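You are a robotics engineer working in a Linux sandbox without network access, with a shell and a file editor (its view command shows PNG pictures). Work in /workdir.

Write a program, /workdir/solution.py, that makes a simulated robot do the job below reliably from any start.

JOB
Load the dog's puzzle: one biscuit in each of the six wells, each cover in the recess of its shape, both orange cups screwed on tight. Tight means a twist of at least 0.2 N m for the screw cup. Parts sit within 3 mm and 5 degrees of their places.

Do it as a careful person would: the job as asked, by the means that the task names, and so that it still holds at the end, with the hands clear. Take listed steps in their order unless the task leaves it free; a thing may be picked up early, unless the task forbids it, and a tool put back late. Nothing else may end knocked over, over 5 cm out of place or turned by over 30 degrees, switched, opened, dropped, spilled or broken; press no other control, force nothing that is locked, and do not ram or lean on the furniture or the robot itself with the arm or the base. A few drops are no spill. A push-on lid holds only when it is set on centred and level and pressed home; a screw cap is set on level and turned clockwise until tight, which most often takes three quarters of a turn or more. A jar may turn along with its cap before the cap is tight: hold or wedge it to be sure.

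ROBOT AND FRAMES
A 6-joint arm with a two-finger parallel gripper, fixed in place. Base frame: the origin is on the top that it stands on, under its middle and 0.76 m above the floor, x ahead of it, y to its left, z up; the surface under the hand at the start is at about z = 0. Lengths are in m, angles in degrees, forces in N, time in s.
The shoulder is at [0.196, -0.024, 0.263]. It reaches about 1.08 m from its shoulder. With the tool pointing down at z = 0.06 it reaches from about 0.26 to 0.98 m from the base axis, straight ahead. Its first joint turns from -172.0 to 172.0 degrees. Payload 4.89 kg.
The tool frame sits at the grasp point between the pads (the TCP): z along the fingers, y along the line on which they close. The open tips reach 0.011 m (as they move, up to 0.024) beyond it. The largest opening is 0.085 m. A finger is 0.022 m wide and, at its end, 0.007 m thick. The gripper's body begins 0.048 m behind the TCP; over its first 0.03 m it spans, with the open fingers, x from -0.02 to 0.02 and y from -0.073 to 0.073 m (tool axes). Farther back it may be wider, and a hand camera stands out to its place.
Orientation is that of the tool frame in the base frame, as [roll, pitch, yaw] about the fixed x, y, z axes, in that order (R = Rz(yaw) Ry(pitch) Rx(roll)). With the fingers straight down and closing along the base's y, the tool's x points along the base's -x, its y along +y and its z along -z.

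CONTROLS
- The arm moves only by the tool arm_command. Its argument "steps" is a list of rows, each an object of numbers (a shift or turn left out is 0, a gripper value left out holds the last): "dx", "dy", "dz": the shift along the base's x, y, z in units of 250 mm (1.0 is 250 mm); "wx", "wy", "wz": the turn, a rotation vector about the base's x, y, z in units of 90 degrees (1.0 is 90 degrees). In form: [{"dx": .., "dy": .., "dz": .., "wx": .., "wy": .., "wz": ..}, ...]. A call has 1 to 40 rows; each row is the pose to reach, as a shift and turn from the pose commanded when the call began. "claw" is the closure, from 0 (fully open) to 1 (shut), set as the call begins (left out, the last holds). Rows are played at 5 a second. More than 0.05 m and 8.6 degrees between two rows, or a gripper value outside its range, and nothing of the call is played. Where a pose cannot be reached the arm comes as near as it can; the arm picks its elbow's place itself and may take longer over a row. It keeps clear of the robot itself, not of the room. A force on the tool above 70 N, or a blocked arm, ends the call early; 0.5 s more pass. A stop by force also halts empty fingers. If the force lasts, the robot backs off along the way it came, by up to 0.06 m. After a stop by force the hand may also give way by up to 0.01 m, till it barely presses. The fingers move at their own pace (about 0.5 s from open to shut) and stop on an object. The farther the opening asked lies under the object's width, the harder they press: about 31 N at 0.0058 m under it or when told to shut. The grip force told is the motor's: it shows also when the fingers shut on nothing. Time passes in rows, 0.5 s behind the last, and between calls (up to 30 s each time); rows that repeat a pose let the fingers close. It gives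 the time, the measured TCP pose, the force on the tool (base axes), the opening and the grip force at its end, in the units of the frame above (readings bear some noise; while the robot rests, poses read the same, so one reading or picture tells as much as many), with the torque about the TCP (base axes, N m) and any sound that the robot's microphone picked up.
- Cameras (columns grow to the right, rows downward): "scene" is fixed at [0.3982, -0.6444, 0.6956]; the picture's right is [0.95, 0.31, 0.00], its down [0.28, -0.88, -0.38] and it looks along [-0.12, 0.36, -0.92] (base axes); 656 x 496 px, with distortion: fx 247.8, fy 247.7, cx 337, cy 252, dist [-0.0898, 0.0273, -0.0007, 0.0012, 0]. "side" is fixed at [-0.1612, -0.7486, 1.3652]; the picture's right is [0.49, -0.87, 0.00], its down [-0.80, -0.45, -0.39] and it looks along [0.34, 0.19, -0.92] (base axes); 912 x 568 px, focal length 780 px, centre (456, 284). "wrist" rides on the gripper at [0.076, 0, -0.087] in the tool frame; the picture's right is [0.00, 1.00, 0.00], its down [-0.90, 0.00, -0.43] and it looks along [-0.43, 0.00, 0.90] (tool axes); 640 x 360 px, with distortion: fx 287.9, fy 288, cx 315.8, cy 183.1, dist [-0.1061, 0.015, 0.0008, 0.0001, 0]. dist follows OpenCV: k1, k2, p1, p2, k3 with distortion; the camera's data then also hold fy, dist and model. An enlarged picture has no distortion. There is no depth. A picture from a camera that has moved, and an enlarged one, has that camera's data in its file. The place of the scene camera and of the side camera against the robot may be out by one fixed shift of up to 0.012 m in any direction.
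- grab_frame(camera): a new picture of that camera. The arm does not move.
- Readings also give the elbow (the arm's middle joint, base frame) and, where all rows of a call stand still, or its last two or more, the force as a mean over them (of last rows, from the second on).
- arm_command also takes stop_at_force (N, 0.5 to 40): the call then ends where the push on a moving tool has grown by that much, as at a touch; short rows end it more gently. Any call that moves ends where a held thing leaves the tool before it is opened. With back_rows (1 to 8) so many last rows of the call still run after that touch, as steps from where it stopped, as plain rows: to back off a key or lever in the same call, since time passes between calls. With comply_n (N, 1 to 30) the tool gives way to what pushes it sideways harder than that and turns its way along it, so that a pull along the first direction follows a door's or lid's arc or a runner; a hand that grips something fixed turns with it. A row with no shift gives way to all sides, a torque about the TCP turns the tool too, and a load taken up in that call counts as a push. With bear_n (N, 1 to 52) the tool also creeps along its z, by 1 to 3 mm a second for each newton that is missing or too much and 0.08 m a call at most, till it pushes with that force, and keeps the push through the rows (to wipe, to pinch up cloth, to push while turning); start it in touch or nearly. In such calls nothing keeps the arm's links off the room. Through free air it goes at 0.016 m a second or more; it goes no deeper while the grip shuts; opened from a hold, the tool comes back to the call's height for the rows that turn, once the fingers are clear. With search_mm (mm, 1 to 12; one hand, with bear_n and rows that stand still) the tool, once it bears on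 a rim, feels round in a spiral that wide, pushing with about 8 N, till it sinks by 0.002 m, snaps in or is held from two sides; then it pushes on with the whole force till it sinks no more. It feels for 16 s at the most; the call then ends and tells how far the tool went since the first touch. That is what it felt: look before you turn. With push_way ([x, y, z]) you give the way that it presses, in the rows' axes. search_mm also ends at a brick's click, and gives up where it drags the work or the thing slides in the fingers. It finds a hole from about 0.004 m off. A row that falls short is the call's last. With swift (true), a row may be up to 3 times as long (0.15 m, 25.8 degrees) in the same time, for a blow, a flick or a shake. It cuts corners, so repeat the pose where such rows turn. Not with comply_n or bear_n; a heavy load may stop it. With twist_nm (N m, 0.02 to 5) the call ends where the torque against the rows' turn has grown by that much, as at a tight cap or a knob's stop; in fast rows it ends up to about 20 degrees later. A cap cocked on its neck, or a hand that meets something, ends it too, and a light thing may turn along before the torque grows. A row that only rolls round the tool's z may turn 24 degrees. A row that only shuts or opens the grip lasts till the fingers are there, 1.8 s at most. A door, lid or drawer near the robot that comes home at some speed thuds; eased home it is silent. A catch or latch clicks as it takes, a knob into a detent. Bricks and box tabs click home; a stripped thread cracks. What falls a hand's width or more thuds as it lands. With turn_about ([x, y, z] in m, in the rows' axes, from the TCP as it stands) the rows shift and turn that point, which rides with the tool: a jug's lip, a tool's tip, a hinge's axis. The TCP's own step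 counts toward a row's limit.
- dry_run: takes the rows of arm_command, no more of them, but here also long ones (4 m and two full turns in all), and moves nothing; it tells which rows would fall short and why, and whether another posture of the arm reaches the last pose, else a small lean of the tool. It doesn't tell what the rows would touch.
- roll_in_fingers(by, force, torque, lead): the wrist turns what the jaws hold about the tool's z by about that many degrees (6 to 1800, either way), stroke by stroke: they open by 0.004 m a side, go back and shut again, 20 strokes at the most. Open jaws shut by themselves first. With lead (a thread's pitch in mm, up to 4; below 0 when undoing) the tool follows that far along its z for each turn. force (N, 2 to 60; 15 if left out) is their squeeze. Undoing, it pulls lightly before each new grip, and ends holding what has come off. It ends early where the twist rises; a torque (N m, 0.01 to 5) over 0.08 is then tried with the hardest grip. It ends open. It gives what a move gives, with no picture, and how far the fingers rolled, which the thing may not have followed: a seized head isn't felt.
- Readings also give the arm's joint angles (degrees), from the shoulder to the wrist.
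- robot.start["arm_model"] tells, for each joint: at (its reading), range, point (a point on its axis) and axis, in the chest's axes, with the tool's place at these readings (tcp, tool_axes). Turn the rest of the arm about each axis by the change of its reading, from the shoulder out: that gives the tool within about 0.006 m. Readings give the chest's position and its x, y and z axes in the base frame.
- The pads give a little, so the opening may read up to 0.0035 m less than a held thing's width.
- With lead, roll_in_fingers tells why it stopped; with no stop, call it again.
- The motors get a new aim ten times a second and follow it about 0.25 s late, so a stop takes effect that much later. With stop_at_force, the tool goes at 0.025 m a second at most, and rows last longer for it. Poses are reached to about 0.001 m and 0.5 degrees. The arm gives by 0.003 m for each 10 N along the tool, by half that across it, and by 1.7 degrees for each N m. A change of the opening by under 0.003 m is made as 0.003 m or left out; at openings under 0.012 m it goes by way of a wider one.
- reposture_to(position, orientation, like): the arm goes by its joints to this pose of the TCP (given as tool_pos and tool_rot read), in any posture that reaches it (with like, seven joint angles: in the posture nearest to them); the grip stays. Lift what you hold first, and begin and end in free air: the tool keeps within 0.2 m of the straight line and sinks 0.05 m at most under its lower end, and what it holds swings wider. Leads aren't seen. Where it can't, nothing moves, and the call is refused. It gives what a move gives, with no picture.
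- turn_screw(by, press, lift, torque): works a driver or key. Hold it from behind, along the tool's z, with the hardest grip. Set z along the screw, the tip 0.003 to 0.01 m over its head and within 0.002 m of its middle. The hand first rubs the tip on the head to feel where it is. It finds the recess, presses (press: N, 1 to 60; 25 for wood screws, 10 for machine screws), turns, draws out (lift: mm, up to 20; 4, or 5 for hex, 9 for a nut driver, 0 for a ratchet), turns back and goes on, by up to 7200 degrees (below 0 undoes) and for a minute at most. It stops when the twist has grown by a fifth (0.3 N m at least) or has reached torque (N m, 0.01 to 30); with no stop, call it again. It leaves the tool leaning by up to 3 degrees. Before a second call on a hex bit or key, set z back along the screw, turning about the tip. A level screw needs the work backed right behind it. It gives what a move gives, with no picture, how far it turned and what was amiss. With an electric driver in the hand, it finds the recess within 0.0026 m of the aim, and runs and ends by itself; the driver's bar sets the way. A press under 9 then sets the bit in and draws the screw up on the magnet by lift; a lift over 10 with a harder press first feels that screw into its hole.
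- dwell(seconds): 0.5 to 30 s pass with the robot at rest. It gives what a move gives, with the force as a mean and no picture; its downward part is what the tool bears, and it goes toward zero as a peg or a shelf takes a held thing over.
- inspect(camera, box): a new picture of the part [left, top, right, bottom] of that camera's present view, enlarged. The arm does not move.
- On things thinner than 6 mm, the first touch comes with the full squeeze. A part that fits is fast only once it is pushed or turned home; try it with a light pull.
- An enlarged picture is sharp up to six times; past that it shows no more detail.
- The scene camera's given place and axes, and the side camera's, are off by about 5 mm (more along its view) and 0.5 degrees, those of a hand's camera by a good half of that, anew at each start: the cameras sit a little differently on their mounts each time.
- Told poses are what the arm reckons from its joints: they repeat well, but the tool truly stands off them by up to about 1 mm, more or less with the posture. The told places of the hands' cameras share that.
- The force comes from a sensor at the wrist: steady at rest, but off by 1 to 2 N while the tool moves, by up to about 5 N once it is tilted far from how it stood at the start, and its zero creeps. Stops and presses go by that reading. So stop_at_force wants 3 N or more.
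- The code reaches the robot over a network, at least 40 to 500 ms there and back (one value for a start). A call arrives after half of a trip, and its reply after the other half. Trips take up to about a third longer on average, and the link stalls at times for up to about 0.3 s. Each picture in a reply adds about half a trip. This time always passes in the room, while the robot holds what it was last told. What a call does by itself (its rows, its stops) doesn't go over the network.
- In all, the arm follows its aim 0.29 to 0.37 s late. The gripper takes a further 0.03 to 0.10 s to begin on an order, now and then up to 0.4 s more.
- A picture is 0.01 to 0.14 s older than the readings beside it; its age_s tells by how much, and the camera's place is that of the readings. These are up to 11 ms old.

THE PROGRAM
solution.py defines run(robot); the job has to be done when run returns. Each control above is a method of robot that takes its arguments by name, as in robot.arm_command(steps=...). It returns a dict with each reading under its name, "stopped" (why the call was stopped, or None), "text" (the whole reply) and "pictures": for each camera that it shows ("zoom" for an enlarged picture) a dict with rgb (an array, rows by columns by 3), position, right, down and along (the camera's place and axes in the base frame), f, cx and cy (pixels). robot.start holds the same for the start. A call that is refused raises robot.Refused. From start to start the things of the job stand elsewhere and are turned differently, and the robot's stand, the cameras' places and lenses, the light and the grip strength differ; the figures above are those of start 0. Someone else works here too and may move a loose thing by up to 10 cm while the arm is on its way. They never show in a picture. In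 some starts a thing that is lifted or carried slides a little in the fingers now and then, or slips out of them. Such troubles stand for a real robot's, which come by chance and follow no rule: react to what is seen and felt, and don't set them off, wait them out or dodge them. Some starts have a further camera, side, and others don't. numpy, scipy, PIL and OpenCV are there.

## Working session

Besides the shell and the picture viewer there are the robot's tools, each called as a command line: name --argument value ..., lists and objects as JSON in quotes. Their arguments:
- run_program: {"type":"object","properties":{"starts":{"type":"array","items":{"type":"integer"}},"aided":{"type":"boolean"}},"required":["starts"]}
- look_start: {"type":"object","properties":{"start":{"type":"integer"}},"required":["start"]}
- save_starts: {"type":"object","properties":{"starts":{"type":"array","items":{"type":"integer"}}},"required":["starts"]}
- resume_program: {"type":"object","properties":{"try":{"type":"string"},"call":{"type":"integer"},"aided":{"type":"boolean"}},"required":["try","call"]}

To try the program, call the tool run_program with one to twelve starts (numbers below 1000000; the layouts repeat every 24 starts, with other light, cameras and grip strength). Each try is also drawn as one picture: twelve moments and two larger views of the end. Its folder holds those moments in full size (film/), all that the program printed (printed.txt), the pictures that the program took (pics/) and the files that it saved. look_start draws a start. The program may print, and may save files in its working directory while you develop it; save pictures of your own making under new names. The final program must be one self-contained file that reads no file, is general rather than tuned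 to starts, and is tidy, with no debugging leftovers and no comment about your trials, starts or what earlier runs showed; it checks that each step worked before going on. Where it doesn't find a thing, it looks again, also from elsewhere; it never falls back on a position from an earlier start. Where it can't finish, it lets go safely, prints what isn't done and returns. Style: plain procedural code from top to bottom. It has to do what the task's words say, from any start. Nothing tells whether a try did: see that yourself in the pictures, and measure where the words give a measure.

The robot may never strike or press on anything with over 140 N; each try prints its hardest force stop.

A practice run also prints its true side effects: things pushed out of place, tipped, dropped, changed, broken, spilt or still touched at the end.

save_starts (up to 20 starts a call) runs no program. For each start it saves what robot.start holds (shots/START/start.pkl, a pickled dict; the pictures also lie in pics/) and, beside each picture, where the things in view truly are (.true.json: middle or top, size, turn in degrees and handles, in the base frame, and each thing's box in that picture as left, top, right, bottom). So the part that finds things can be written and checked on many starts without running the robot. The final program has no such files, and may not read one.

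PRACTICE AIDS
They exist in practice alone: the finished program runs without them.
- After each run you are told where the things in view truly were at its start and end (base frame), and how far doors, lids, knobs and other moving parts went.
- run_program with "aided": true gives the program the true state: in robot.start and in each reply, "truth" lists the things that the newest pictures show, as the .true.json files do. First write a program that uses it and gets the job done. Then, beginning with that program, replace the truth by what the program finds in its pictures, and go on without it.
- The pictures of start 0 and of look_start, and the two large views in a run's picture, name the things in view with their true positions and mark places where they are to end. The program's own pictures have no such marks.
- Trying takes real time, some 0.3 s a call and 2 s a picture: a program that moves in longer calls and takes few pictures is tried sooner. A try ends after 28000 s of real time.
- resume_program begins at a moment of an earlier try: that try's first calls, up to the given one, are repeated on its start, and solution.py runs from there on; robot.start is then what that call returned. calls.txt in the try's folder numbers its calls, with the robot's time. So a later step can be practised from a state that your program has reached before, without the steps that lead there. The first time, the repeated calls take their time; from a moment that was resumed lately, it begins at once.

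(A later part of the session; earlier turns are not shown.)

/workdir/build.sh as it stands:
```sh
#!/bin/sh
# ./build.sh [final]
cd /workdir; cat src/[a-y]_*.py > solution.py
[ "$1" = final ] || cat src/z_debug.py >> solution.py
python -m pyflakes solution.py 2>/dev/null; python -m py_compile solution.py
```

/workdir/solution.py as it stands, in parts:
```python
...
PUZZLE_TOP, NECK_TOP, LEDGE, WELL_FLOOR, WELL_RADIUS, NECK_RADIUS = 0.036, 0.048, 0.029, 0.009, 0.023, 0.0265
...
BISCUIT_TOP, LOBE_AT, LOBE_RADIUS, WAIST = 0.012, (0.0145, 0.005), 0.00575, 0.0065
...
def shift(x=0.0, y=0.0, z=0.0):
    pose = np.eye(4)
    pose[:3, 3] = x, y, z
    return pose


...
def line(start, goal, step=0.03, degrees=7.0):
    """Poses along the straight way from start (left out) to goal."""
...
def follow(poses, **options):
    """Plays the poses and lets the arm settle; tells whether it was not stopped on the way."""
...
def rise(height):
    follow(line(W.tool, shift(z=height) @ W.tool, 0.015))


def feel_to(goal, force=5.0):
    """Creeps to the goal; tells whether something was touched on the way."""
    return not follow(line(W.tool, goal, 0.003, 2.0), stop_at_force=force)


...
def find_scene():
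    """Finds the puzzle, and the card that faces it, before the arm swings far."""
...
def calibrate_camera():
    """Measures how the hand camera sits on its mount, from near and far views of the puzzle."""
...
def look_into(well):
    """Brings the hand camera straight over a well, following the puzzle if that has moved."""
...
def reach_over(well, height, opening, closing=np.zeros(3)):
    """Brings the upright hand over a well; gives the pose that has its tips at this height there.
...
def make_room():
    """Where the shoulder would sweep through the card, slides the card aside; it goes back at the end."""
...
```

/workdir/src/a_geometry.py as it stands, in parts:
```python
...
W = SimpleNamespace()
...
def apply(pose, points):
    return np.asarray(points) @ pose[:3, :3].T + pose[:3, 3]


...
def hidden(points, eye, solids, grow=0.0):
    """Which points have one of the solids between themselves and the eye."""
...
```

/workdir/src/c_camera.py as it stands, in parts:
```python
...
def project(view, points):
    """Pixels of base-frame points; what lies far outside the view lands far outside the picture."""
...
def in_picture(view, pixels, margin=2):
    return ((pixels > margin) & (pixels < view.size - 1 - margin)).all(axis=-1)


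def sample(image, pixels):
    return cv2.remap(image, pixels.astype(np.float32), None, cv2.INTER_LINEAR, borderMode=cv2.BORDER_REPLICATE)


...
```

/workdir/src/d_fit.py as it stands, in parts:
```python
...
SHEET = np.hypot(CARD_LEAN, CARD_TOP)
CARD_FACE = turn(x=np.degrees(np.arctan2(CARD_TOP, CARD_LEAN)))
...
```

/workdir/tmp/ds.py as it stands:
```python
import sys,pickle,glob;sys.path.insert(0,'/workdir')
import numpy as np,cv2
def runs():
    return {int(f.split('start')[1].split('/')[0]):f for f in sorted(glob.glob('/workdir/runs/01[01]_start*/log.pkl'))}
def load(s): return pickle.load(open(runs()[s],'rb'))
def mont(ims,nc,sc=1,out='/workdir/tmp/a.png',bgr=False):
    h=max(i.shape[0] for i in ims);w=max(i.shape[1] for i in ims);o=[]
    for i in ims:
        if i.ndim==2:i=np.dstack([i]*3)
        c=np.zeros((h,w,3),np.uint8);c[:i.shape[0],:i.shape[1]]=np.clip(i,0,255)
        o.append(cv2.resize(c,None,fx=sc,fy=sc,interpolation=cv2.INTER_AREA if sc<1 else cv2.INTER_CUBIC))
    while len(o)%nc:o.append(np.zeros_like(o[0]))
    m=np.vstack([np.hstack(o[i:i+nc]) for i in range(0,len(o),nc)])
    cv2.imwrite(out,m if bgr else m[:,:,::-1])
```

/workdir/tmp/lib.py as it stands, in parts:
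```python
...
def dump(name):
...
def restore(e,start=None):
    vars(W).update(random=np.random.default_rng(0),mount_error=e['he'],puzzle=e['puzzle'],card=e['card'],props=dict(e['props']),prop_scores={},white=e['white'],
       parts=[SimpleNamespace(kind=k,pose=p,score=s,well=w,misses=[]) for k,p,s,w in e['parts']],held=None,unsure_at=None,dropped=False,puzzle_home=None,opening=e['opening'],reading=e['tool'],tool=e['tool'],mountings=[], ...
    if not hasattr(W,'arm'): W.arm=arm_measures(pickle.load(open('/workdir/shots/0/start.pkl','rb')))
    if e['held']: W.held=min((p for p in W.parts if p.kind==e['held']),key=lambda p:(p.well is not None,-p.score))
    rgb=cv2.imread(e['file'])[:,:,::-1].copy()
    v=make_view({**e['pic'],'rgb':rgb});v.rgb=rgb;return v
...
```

View /workdir/start0/pics/000_side.png

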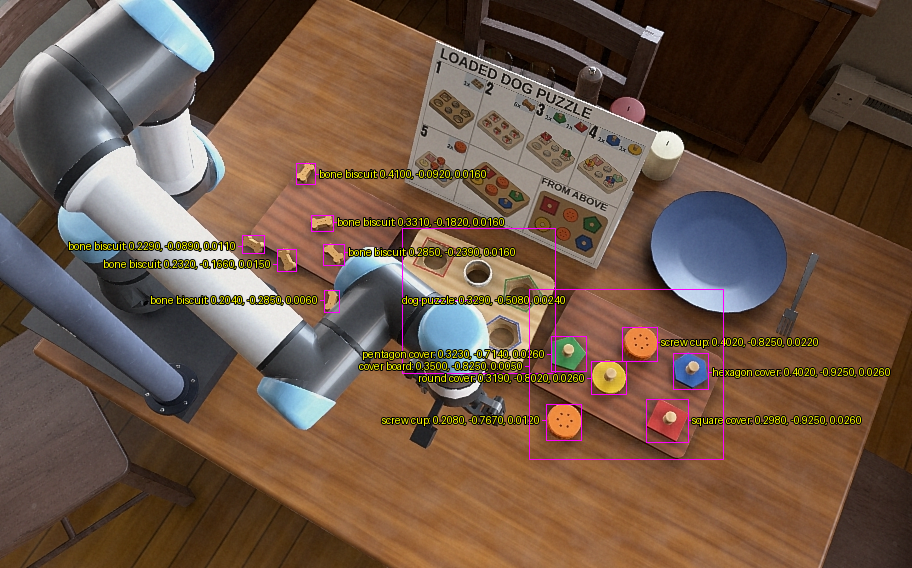

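```bash
cd /workdir/tmp; cat > q5.py <<'E'
from lib import *
best=[]
for name in ('025_start148','025_start153','025_start151','025_start150'):
    D=dump(name)
    for e in D:
        if e['card'] is None or 'file' not in e or 'zoom' in e['file']: continue
        v=restore(e)
        c=apply(W.card@CARD_FACE,[[-0.05,SHEET*0.68,0],[-0.04,SHEET*0.68,0],[-0.05,SHEET*0.68+.01,0]])
        p=project(v,c)
        if in_picture(v,p,30).all() and not hidden(c,v.camera[:3,3],v.hand).any(): best.append((np.cross(p[2]-p[0],p[1]-p[0]),name,e))
best.sort(key=lambda b:-b[0]); ims=[]
for b in best[:2]:
    v=restore(b[2]); x,y=np.meshgrid(np.linspace(-.21,.21,840),np.linspace(SHEET,0,610))
    ims.append(sample(v.rgb,project(v,apply(W.card@CARD_FACE,np.dstack([x,y,0*x])))))
cv2.imwrite('a.png',np.hstack(ims)[:,:,::-1])
E
python q5.py 2>&1 | tail -3
```

```text
/workdir/tmp/q5.py:10: DeprecationWarning: Arrays of 2-dimensional vectors are deprecated. Use arrays of 3-dimensional vectors instead. (deprecated in NumPy 2.0)
  if in_picture(v,p,30).all() and not hidden(c,v.camera[:3,3],v.hand).any(): best.append((np.cross(p[2]-p[0],p[1]-p[0]),name,e))
```

View /workdir/tmp/a.png

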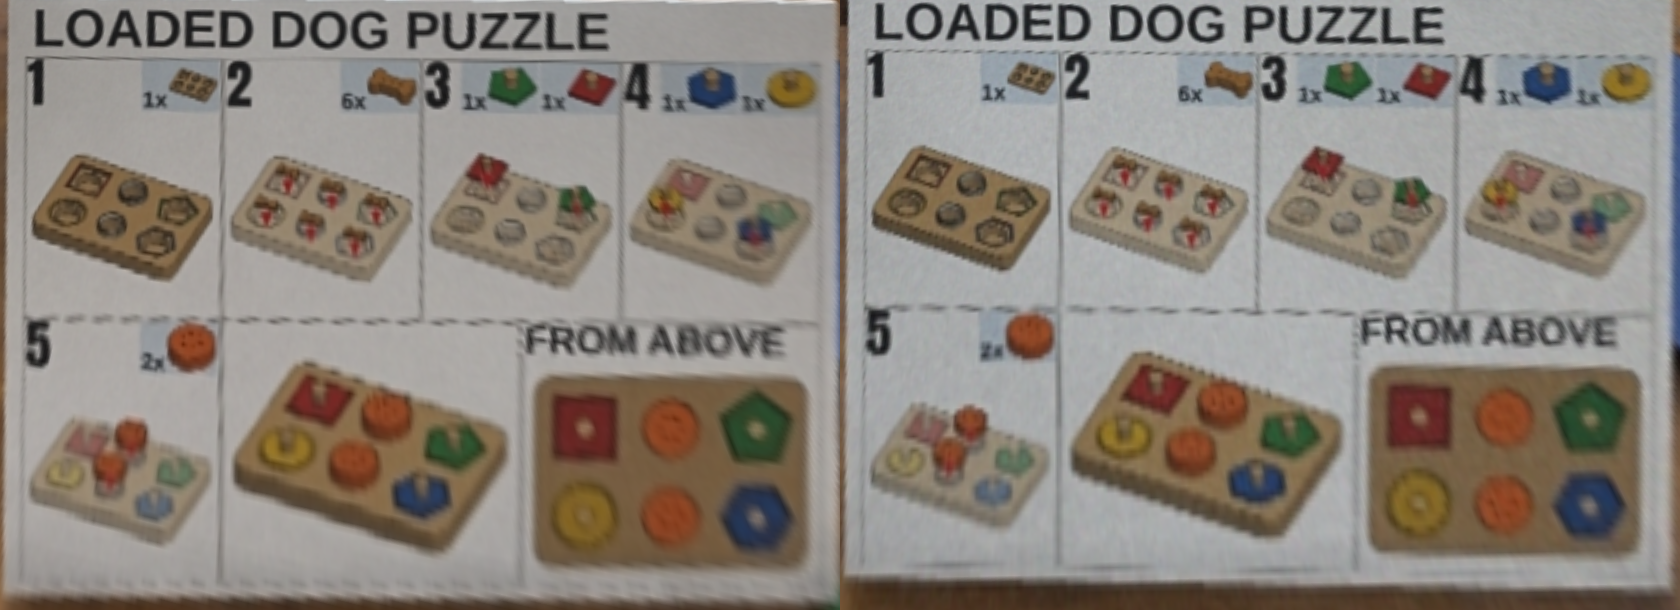

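```bash
cd /workdir/tmp; cat > x_depth.py <<'E'

def load_puzzle(undone):
    undone.clear()
    find_scene(); make_room(); calibrate_camera()
    for well in ("near neck",):
        look_into(well)
        pose = reach_over(well, WELL_FLOOR + BISCUIT_TOP, 0.0)
        for dx, dy in ((0, 0), (0.002, 0), (-0.002, 0), (0.004, 0), (-0.004, 0), (0.006, 0), (-0.006, 0), (0, 0.002), (0, -0.002), (0, 0.004), (0, -0.004)):
            p = pose @ shift(dx, dy)
            follow(line(W.tool, shift(z=0.02) @ p, 0.01))
            t = feel_to(shift(z=-0.009) @ p, 3.0)
            print(well, dx, dy, t, "tip z", round((W.tool[2, 3] - pose[2, 3] + 0.021) * 1e3, 1), W.reply["wrist_force"], W.opening)
            rise(0.015)
        rise(0.05)
E
cd ..; ./build.sh final; cat tmp/x_depth.py >> solution.py
```

```text
(no output)
```

run_program --starts '[113]' --aided true

```text
start 113: the program ran to its end; ended at 150 s after 71 calls; force stops 0; side effects: none; picture: runs/027_start113/film.png
truly, at the start (base frame, m): dog puzzle middle [0.552, -0.173, 0.024], turned 42.0 degrees; bone biscuit middle [0.359, 0.161, 0.016], turned -9.0 degrees; bone biscuit middle [0.384, 0.304, 0.006], turned 122.0 degrees; bone biscuit middle [0.283, 0.224, 0.006], turned 127.0 degrees; bone biscuit middle [0.343, 0.004, 0.014], turned -79.0 degrees; bone biscuit middle [0.407, 0.071, 0.016], turned 160.0 degrees; bone biscuit middle [0.412, -0.099, 0.006], turned -125.0 degrees; square cover middle [0.724, -0.404, 0.021], turned 24.0 degrees; pentagon cover middle [0.806, -0.213, 0.026], turned -44.0 degrees; round cover middle [0.802, -0.36, 0.026], turned -44.0 degrees; hexagon cover middle [0.947, -0.355, 0.026], turned -44.0 degrees; screw cup middle [0.621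, -0.33, 0.012], turned -53.0 degrees; screw cup middle [0.727, -0.249, 0.022], turned 49.0 degrees
truly, at the end (base frame, m): dog puzzle middle [0.552, -0.173, 0.024], turned 42.0 degrees; bone biscuit middle [0.359, 0.161, 0.016], turned -9.0 degrees; bone biscuit middle [0.384, 0.304, 0.006], turned 122.0 degrees; bone biscuit middle [0.283, 0.224, 0.006], turned 127.0 degrees; bone biscuit middle [0.343, 0.004, 0.014], turned -79.0 degrees; bone biscuit middle [0.407, 0.071, 0.016], turned 160.0 degrees; bone biscuit middle [0.412, -0.099, 0.006], turned -125.0 degrees; square cover middle [0.724, -0.404, 0.021], turned 24.0 degrees; pentagon cover middle [0.806, -0.213, 0.026], turned -44.0 degrees; round cover middle [0.802, -0.36, 0.026], turned -44.0 degrees; hexagon cover middle [0.947, -0.355, 0.026], turned -44.0 degrees; screw cup middle [0.621, -0.33, 0.012], turned -53.0 degrees; screw cup middle [0.727, -0.249, 0.022], turned 49.0 degrees; cover board middle [0.839, -0.323, 0.005], turned -44.0 degrees; leaflet middle [0.758, 0.103, 0.133], turned -40.0 degrees; biscuit board middle [0.4, 0.095, 0.005], turned -45.0 degrees
near neck 0 0 False tip z 12.0 [0.3, 0.1, 0.1] 0.0
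near neck 0.002 0 False tip z 12.0 [0.0, -0.2, 0.5] 0.0
near neck -0.002 0 False tip z 12.0 [0.1, -0.3, 0.4] 0.0
near neck 0.004 0 False tip z 12.0 [0.1, 0.0, 0.5] 0.0
near neck -0.004 0 False tip z 12.0 [0.0, 0.1, 0.3] 0.0
near neck 0.006 0 False tip z 12.0 [-0.1, 0.0, 0.6] 0.0
near neck -0.006 0 False tip z 12.0 [0.0, -0.3, 0.0] 0.0
near neck 0 0.002 False tip z 12.0 [0.3, -0.3, 0.4] 0.0
near neck 0 -0.002 False tip z 12.0 [0.0, 0.0, 0.8] 0.0
near neck 0 0.004 False tip z 12.0 [0.1, 0.2, 0.3] 0.0
near neck 0 -0.004 False tip z 12.0 [-0.2, 0.2, 0.6] 0.0
The puzzle is loaded.
```

```bash
cd /workdir; cat build.sh; wc -l src/*; ls tmp
```

```text
#!/bin/sh
# ./build.sh [final]
cd /workdir; cat src/[a-y]_*.py > solution.py
[ "$1" = final ] || cat src/z_debug.py >> solution.py
python -m pyflakes solution.py 2>/dev/null; python -m py_compile solution.py
  171 src/a_geometry.py
  273 src/b_motion.py
   73 src/c_camera.py
  225 src/d_fit.py
  315 src/e_find.py
  179 src/f_grasp.py
  127 src/g_card.py
  241 src/h_job.py
   85 src/z_debug.py
 1689 total
a.png
b.png
bm.pkl
bm.py
bm2.py
bm_0,0.55,0.025.pkl
bm_0,0.6,0.04.pkl
bm_0,0.7,0.03.pkl
bm_1,0,0.04.pkl
bm_1,0.6,0.04.pkl
bm_make.py
bm_src.pkl
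cal.pkl
cd.py
d1.py
d2.py
d3.py
d4.py
d5.py
d6.py
d7.py
ds.py
dv.py
e1.py
e2.py
e3.py
e4.py
e5.py
e6.py
ed.py
lib.py
m1.py
m2.pkl
m2.py
m3.py
m4.py
m5.py
m6.py
m7.py
m_scene0.png
m_scene1.png
m_side0.png
m_side1.png
m_wrist0.png
m_wrist1.png
mg.py
mont.py
o1.txt
o2.txt
q1.py
q2.py
q3.py
q4.py
q5.py
sh.py
solution_020.py
t1.py
t10.py
t11.py
t12.py
t2.py
t20.py
t21.py
t22.py
t23.py
t24.py
t25.py
t26.py
t27.py
t28.py
t29.py
t3.py
t4.py
t5.py
t6.py
t7.py
t8.py
t9.py
tr.py
wells.pkl
x_dent.py
x_dent2.py
x_dent3.py
x_depth.py
z_collect.py
```

```bash
cd /workdir; cat src/a_geometry.py src/b_motion.py
```

```text
"""Loads the dog's puzzle: a biscuit in each well, four covers in their recesses, two cups screwed on.

Poses are 4 x 4 matrices in the base frame; a thing's pose is that of the middle of its underside.
Lengths are in metres and angles in degrees.
"""
from collections import namedtuple
from itertools import islice, product
from types import SimpleNamespace

import cv2
import numpy as np
from scipy.spatial.transform import Rotation

# What is known about the robot and the things on the table; filled in by run().
W = SimpleNamespace()

# ---------------------------------------------------------------- measures of the things

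PUZZLE_TOP, NECK_TOP, LEDGE, WELL_FLOOR, WELL_RADIUS, NECK_RADIUS = 0.036, 0.048, 0.029, 0.009, 0.023, 0.0265
BOARD_TOP, BOARD_SIZES = 0.010, {"small board": (0.25, 0.20), "large board": (0.30, 0.21)}
PLATE_TOP, PLATE_RADIUS = 0.026, 0.13
WELLS = {"square": (-0.088, 0.045), "pentagon": (0.088, 0.045), "round": (-0.088, -0.045),
         "hexagon": (0.088, -0.045), "far neck": (0.0, 0.045), "near neck": (0.0, -0.045)}
NECKS = ("far neck", "near neck")
COUNTS = {"biscuit": len(WELLS), "cup": len(NECKS)}
# Number of sides (0: a circle), apothem of the cover, apothem of the outline painted round its recess.
COVERS = {"square": (4, 0.0280, 0.0325), "pentagon": (5, 0.0280, 0.0325),
          "round": (0, 0.0300, 0.0346), "hexagon": (6, 0.0285, 0.0330)}
COVER_TOP, KNOB_TOP, KNOB_RADIUS = 0.009, 0.031, 0.0095
CUP_TOP, CUP_RADIUS, CUP_HOME, CUP_PITCH_MM = 0.023, 0.0295, 0.0365, 4
BISCUIT_TOP, LOBE_AT, LOBE_RADIUS, WAIST = 0.012, (0.0145, 0.005), 0.00575, 0.0065
# The instruction card leans back from its front edge: half width, lean, height, depth of its foot.
CARD_HALF, CARD_LEAN, CARD_TOP, CARD_FOOT = 0.21, 0.150, 0.265, 0.193


class Failed(Exception):
    """A step could not be done."""


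class Missing(Failed):
    """A thing was looked for everywhere and not found."""


# ---------------------------------------------------------------- poses and solids

def shift(x=0.0, y=0.0, z=0.0):
    pose = np.eye(4)
    pose[:3, 3] = x, y, z
    return pose


def turn(x=0.0, y=0.0, z=0.0):
    """The pose turned by this rotation vector."""
    pose = np.eye(4)
    pose[:3, :3] = cv2.Rodrigues(np.radians([x, y, z]))[0]
    return pose


def inverse(pose):
    return np.linalg.inv(pose)


def apply(pose, points):
    return np.asarray(points) @ pose[:3, :3].T + pose[:3, 3]


def unit(vectors):
    return vectors / (np.linalg.norm(vectors, axis=-1, keepdims=True) + 1e-12)


def turn_between(a, b):
    """The rotation vector, in the base's axes, that takes pose a's axes to pose b's."""
    return Rotation.from_matrix(b[:3, :3] @ a[:3, :3].T).as_rotvec(degrees=True)


def angle_between(a, b):
    return np.linalg.norm(turn_between(a, b))


def distance(a, b):
    return np.linalg.norm(a[:3, 3] - b[:3, 3])


def tilt_of(pose):
    return np.degrees(np.arccos(np.clip(pose[2, 2], -1, 1)))


def levelled(pose):
    """The pose turned the shortest way till its z points straight up."""
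    axis = unit(np.cross(pose[:3, 2], [0, 0, 1]) + [1e-9, 0, 0])
    level = turn(*(axis * tilt_of(pose))) @ pose
    level[:3, 3] = pose[:3, 3]
    return level


def side_normals(sides):
    """Outward normals of a regular polygon with one side facing -y."""
    angles = np.radians(np.arange(sides) * 360 / sides - 90)
    return np.c_[np.cos(angles), np.sin(angles), np.zeros(sides)]


def prism(sides, apothem, bottom, top, at=(0.0, 0.0)):
    """A convex solid as rows (normal, offset): inside, normal . point + offset is below 0 for all rows."""
    normals = side_normals(sides or 16)
    walls = np.c_[normals, -apothem - normals[:, :2] @ at]
    return np.vstack([walls, [0, 0, 1, -top], [0, 0, -1, bottom]])


def box(left, right, front, back, bottom, top):
    return np.c_[np.vstack([-np.eye(3), np.eye(3)]), [left, front, bottom, -right, -back, -top]]


def slab(size, top, corner):
    """A board with cut corners."""
    half = np.array(size) / 2
    reach = half.sum() * 0.7071 - 0.4142 * corner
    cuts = [[0.7071 * sx, 0.7071 * sy, 0, -reach] for sx, sy in product((-1, 1), repeat=2)]
    return np.vstack([box(-half[0], half[0], -half[1], half[1], -1, top), cuts])


def placed(pose, solids):
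    back = inverse(pose)
    return [solid @ back for solid in solids]


def gap_to(solid, points):
    """A lower bound of each point's distance from the solid; negative inside."""
    return (points @ solid[:, :3].T + solid[:, 3]).max(axis=-1)


def hidden(points, eye, solids, grow=0.0):
    """Which points have one of the solids between themselves and the eye."""
    covered = np.zeros(len(points), bool)
    for solid in solids:
        start = points @ solid[:, :3].T + solid[:, 3] - grow
        rate = (eye @ solid[:, :3].T + solid[:, 3] - grow) - start
        crossing = -start / np.where(abs(rate) < 1e-12, 1e-12, rate)
        enter = np.where(rate < 0, crossing, 0).max(axis=1)
        leave = np.where(rate >= 0, crossing, 1).min(axis=1)
        covered |= np.maximum(enter, 0) < np.minimum(leave, 1)
    return covered


def part_solids(kind):
    if kind == "cup":
        return [prism(0, CUP_RADIUS, 0, CUP_TOP - 0.002)]
    if kind == "biscuit":
        lobes = [prism(0, LOBE_RADIUS - 0.0001, 0, BISCUIT_TOP, (sx * LOBE_AT[0], sy * LOBE_AT[1]))
                 for sx, sy in product((-1, 1), repeat=2)]
        return lobes + [box(-LOBE_AT[0], LOBE_AT[0], -WAIST, WAIST, 0, BISCUIT_TOP)]
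    sides, apothem, _ = COVERS[kind]
    return [prism(sides, apothem - 0.0004 * (not sides), 0, COVER_TOP), prism(0, 0.0092, 0, KNOB_TOP - 0.001)]


def prop_solid(name):
    return prism(0, PLATE_RADIUS, -1, PLATE_TOP) if name == "plate" else slab(BOARD_SIZES[name], BOARD_TOP, 0.018)


def puzzle_solids():
    necks = [prism(0, NECK_RADIUS, 0, NECK_TOP, WELLS[name]) for name in NECKS]
    return [slab((0.28, 0.195), PUZZLE_TOP, 0.022)] + necks


def card_solid():
    """The wedge that the card and its foot fill; its pose is that of the middle of its front edge."""
    front = unit(np.array([0, -CARD_TOP, CARD_LEAN]))
    back = unit(np.array([0, CARD_TOP, CARD_FOOT - CARD_LEAN]))
    return np.vstack([box(-CARD_HALF, CARD_HALF, -0.002, CARD_FOOT, -1, CARD_TOP),
                      [*front, -0.002], [*back, -back[1] * CARD_FOOT]])


# ---------------------------------------------------------------- the arm and the hand

POINTING_DOWN = np.diag([-1.0, 1.0, -1.0, 1.0])
FULL_OPENING, HALF_FINGER = 0.085, 0.011
# What the hand carries passes at this height, over everything that can stand on the puzzle.
CARRY_HEIGHT = 0.067
CAMERA_AT = np.array([0.076, 0.0, -0.087])
STAND = [box(-0.115, 0.155, -0.215, 0.13, -1, 0.1), prism(0, 0.03, 0, 1.5, (-0.08, -0.175))]


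def arm_measures(start):
    """Link lengths and offsets of the arm, from the model that the robot gives."""
    model = start["arm_model"]
    points = np.array(model["point"]) + start["chest position"]
    tcp = np.array(model["tcp"]) + start["chest position"]
    left, along = np.array(model["axis"][1]), np.array(model["tool_axes"][2])
    side = (points - points[0]) @ left
    in_plane = points - np.outer(side, left)
    tool = (tcp - points[5]) @ along
    return SimpleNamespace(
        axis=points[0], shoulder_side=side[1], wrist_side=side[5], tool=tool,
        upper=np.linalg.norm(in_plane[3] - in_plane[1]), fore=np.linalg.norm(in_plane[4] - in_plane[3]),
        wrist=np.linalg.norm(tcp - tool * along - points[5]))


def posture_of(pose):
    """First joint, reach and height of the TCP, the tool's two leans, and the last joint."""
    wrist = pose[:3, 3] - W.arm.tool * pose[:3, 2] - W.arm.axis
    aside = np.arcsin(min(1.0, W.arm.wrist_side / np.hypot(wrist[0], wrist[1])))
    swing = np.degrees(np.arctan2(wrist[1], wrist[0]) - aside)
    back = turn(z=-swing) @ shift(*-W.arm.axis)
    lean = back @ pose @ POINTING_DOWN
    pitch, roll, spin = np.degrees([np.arctan2(lean[0, 2], lean[2, 2]), -np.arcsin(lean[1, 2]),
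                                    np.arctan2(lean[1, 0], lean[1, 1])])
    return np.array([swing, lean[0, 3], pose[2, 3], pitch, roll, -spin])


def pose_of(posture):
    swing, reach, height, pitch, roll, spin = posture
    pose = turn(y=pitch) @ turn(x=roll) @ turn(z=-spin) @ POINTING_DOWN
    pose[:3, 3] = reach, W.arm.wrist_side + W.arm.tool * pose[1, 2], height
    return shift(W.arm.axis[0], W.arm.axis[1]) @ turn(z=swing) @ pose


def wrist_turn(pose):
    """How far the last joint has to turn from where it is to reach the pose."""
    return abs(posture_of(pose)[5] - posture_of(W.tool)[5])


def arm_spheres(pose):
    """Rows (x, y, z, radius) that fill the upper arm and the forearm, or None where the pose is out of reach."""
    arm = W.arm
    swing, _, _, pitch, roll, spin = posture_of(pose)
    frame = shift(*arm.axis) @ turn(z=swing)
    hub = apply(inverse(frame), pose[:3, 3] - arm.tool * pose[:3, 2])
    bend = hub - arm.wrist * turn(y=pitch)[:3, 0]
    span = np.hypot(bend[0], bend[2])
    folded = (span ** 2 - arm.upper ** 2 - arm.fore ** 2) / (2 * arm.upper * arm.fore)
    if not (-0.93 < folded < 0.975 and bend[0] > 0.03 and abs(spin) < 171 and abs(roll) < 65):
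        return None
    rise = np.arctan2(bend[2], bend[0]) + np.arccos((span ** 2 + arm.upper ** 2 - arm.fore ** 2)
                                                    / (2 * span * arm.upper))
    elbow = arm.upper * np.array([np.cos(rise), 0, np.sin(rise)])
    left = np.array([0, arm.shoulder_side, 0])
    links = [([*(0.6 * left), 0.083], [*(1.1 * left), 0.083], 4),
             ([*left, 0.07], [*(elbow / 2 + left), 0.058], 7),
             ([*(elbow / 2 + left), 0.058], [*(elbow + left), 0.07], 7),
             ([*elbow, 0.046], [bend[0], 0.005, bend[2], 0.046], 14),
             ([bend[0], -0.02, bend[2], 0.052], [*bend, 0.052], 6),
             ([*bend, 0.052], [*hub, 0.052], 4)]
    spheres = np.vstack([np.linspace(*link) for link in links])
    spheres[:, :3] = apply(frame, spheres[:, :3])
    return spheres[:18], spheres[18:]


def tip_reach(opening):
    """How far the finger tips stand out beyond the TCP; they swing on an arc as they close."""
    return np.sqrt(0.0575 ** 2 - (opening / 2 - 0.0055) ** 2) - 0.033


def hand_spheres(opening):
    """Rows (x, y, z, radius) on the fingers and in the gripper's body, in the tool frame."""
    tip = tip_reach(opening)
    rows = [(x * (HALF_FINGER + 0.06 * up), side * (opening / 2 + out * (0.007 + 0.47 * up)), tip - up,
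             0.001 + 0.08 * up)
            for side, x, out, up in product((-1, 1), (-1, -0.5, 0, 0.5, 1), (0, 1),
                                            (0, 0.005, 0.011, 0.02, 0.03, 0.04, 0.05))]
    knuckle = max(opening / 2 + 0.012, 0.042)
    rows += [(0, side * knuckle, z, 0.026) for side, z in product((-1, 0, 1), (tip - 0.068, -0.075))]
    rows += [(0, 0, -z, 0.052) for z in (0.10, 0.13, 0.16, 0.19, 0.22, 0.26)]
    rows += [(0.082, 0, -0.10, 0.034), (0.055, 0, -0.11, 0.02), (-0.045, 0, -0.12, 0.035)]
    return np.array(rows)


def hand_solids(opening):
    """The fingers and their links as the hand camera sees them, in the tool frame."""
    tip, half = tip_reach(opening), opening / 2
    finger = np.vstack([box(-0.0125, 0.0125, half, 1, tip - 0.06, tip),
                        [0, 0.905, 0.425, -0.905 * (half + 0.008) - 0.425 * tip]])
    link = box(-0.02, 0.02, half + 0.002, max(half + 0.033, 0.064), -0.1, tip - 0.036)
    mirror = [1, -1, 1, 1]
    return [finger, link, finger * mirror, link * mirror, box(-0.02, 0.02, -0.06, 0.06, -0.1, -0.03)]


def card_solids():
    return [] if W.card is None else placed(W.card, [card_solid()])


def fixed_solids():
    """The table, the stand, the card with what stands behind it, the boards and the plate."""
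    solids = [np.array([[0, 0, 1, 0]])] + STAND + card_solids()
    if W.card is not None:
        solids += placed(W.card, [box(-0.25, 0.32, CARD_FOOT, 0.45, -1, 0.19)])
    for name, pose in W.props.items():
        solids += placed(pose, [prop_solid(name)])
    return solids


def obstacles(but=None):
    solids = fixed_solids()
    if W.puzzle is not None:
        solids += placed(W.puzzle, puzzle_solids())
    for part in W.parts:
        if part is not but and part is not W.held and part.score > 0.35:
            solids += placed(part.pose, part_solids(part.kind))
    return solids


def clearance(pose, spheres, solids):
    """The least gap between the solids and the arm with these tool-frame spheres; -1 if out of reach."""
    arm = arm_spheres(pose)
    if arm is None:
        return -1.0
    upper, fore = arm
    points, radii = np.vstack([apply(pose, spheres[:, :3]), fore[:, :3]]), np.r_[spheres[:, 3], fore[:, 3]]
    gaps = [(gap_to(solid, points) - radii).min() for solid in solids]
    # The shoulder cannot keep its distance from the card till that is slid aside.
    radii = upper[:, 3] - 0.01 * (np.arange(len(upper)) < 4)
    return min(gaps + [(gap_to(solid, upper[:, :3]) - radii).min() for solid in card_solids()])


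def moving_spheres(opening):
    """The hand together with what it holds."""
    spheres = hand_spheres(opening)
    if W.held is None:
        return spheres
    rim = apply(W.grip, EDGES[W.held.kind][::3, :3])
    return np.vstack([spheres, np.c_[rim, np.full(len(rim), 0.001)]])


# ---------------------------------------------------------------- moving

def note(reply, aim=None):
    """Keeps a reply's readings. Where the tool has reached its aim, the aim is truer than the noisy reading."""
    W.reply, W.opening = reply, reply["opening"]
    W.reading = shift(*reply["tool_pos"])
    W.reading[:3, :3] = Rotation.from_euler("xyz", reply["tool_rot"], degrees=True).as_matrix()
    arrived = aim is not None and not reply["stopped"] and distance(aim, W.reading) < 0.002
    W.tool = aim if arrived and angle_between(aim, W.reading) < 0.7 else W.reading
    if W.held is not None and reply["grasp_force"] < 1:
        kind, W.dropped = W.held.kind, True
        let_fall()
        raise Failed(f"the {kind} slipped out of the fingers")
    if any(words in (reply["stopped"] or "") for words in ("passed its limit", "blocked")):
        raise Failed("the hand met something hard")


def forget(part):
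    W.parts = [other for other in W.parts if other is not part]


def let_fall():
    """Notes that the held part has left the fingers and lies somewhere below them."""
    forget(W.held)
    W.held, W.unsure_at = None, (W.tool @ W.grip)[:3, 3] * [1, 1, 0]


def rows_through(poses):
    """Rows for the robot. Past half a turn the rotation vector goes on growing rather than flip round."""
    rows, spin = [], np.zeros(3)
    for pose in poses:
        short = turn_between(W.tool, pose)
        spin = min(short, short - 360 * unit(short), key=lambda other: np.linalg.norm(other - spin))
        values = np.r_[(pose[:3, 3] - W.tool[:3, 3]) / 0.25, spin / 90]
        rows.append(dict(zip(("dx", "dy", "dz", "wx", "wy", "wz"), values.tolist())))
    return rows


def line(start, goal, step=0.03, degrees=7.0):
    """Poses along the straight way from start (left out) to goal."""
    spin = turn_between(start, goal)
    count = int(max(1, np.ceil(distance(start, goal) / step), np.ceil(np.linalg.norm(spin) / degrees)))
    poses = []
    for share in np.arange(1, count + 1) / count:
        pose = turn(*(share * spin)) @ start
        pose[:3, 3] = start[:3, 3] + share * (goal[:3, 3] - start[:3, 3])
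        poses.append(pose)
    return poses


def sweep(start, goal):
    """Poses from one posture (left out) to another, with the arm swinging about its first joint."""
    change = abs(goal - start)
    length = np.radians(change[0]) * max(start[1], goal[1]) + np.hypot(change[1], change[2]) + 0.004 * change[4]
    spin = abs(goal[0] - start[0] - goal[5] + start[5]) + change[3] + change[4]
    count = int(max(1, np.ceil(length / 0.035), np.ceil(spin / 7)))
    return [pose_of(start + (goal - start) * (index + 1) / count) for index in range(count)]


def claw_for(opening):
    return float(np.clip(1 - opening / FULL_OPENING, 0, 1))


def follow(poses, **options):
    """Plays the poses and lets the arm settle; tells whether it was not stopped on the way."""
    poses = list(poses) + [poses[-1]] * 2
    for first in range(0, len(poses), 36):
        batch = poses[first:first + 36]
        note(W.robot.arm_command(steps=rows_through(batch), **options), batch[-1])
        if W.reply["stopped"] or "out of reach" in W.reply["text"]:
            return False
    return True


def set_opening(opening):
    note(W.robot.arm_command(steps=[{}] * 5, claw=claw_for(opening)), W.tool)


def rise(height):
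    follow(line(W.tool, shift(z=height) @ W.tool, 0.015))


def feel_to(goal, force=5.0):
    """Creeps to the goal; tells whether something was touched on the way."""
    return not follow(line(W.tool, goal, 0.003, 2.0), stop_at_force=force)


def plan_route(goal, opening):
    """A clear way to the goal, as low as it can be, or None."""
    spheres, solids = moving_spheres(opening), obstacles()
    if clearance(goal, spheres, solids) < 0:
        return None
    start, end = posture_of(W.tool), posture_of(goal)
    least = min(0.004, clearance(W.tool, spheres, solids) - 0.001, clearance(goal, spheres, solids) - 0.001)
    lowest = CARRY_HEIGHT + spheres[:, 2].max()
    routes = [[start, end]] if distance(W.tool, goal) < 0.03 or min(start[2], end[2]) > lowest else []
    for height in lowest + np.array([0, 0.02, 0.06, 0.13, 0.21, 0.29]):
        up, over = start.copy(), end.copy()
        up[2], over[2] = max(height, start[2]), max(height, end[2])
        turned, unturned = np.r_[up[:3], over[3:]], np.r_[over[:3], up[3:]]
        routes += [[start, up, over, end], [start, up, turned, over, end], [start, up, unturned, over, end]]
    for route in routes:
        poses = [pose for a, b in zip(route, route[1:]) if abs(a - b).max() > 1e-6 for pose in sweep(a, b)]
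        if all(clearance(pose, spheres, solids) > least for pose in poses):
            return poses or [goal]
    return None


def robot_accepts(poses):
    """Asks the robot whether it can pass through these poses."""
    chosen = poses[::-(len(poses) // 30 + 1)][::-1]
    return "would fall short" not in W.robot.dry_run(steps=rows_through(chosen))["text"]


def travel(goal, opening=None, then=()):
    """Goes to the goal by a clear way, if there is one and the poses in `then` can be reached from it."""
    route = plan_route(goal, W.opening if opening is None else opening)
    if route is None or not robot_accepts(route + list(then)):
        return False
    follow(route, **({} if opening is None else {"claw": claw_for(opening)}))
    return distance(W.tool, goal) < 0.005
```

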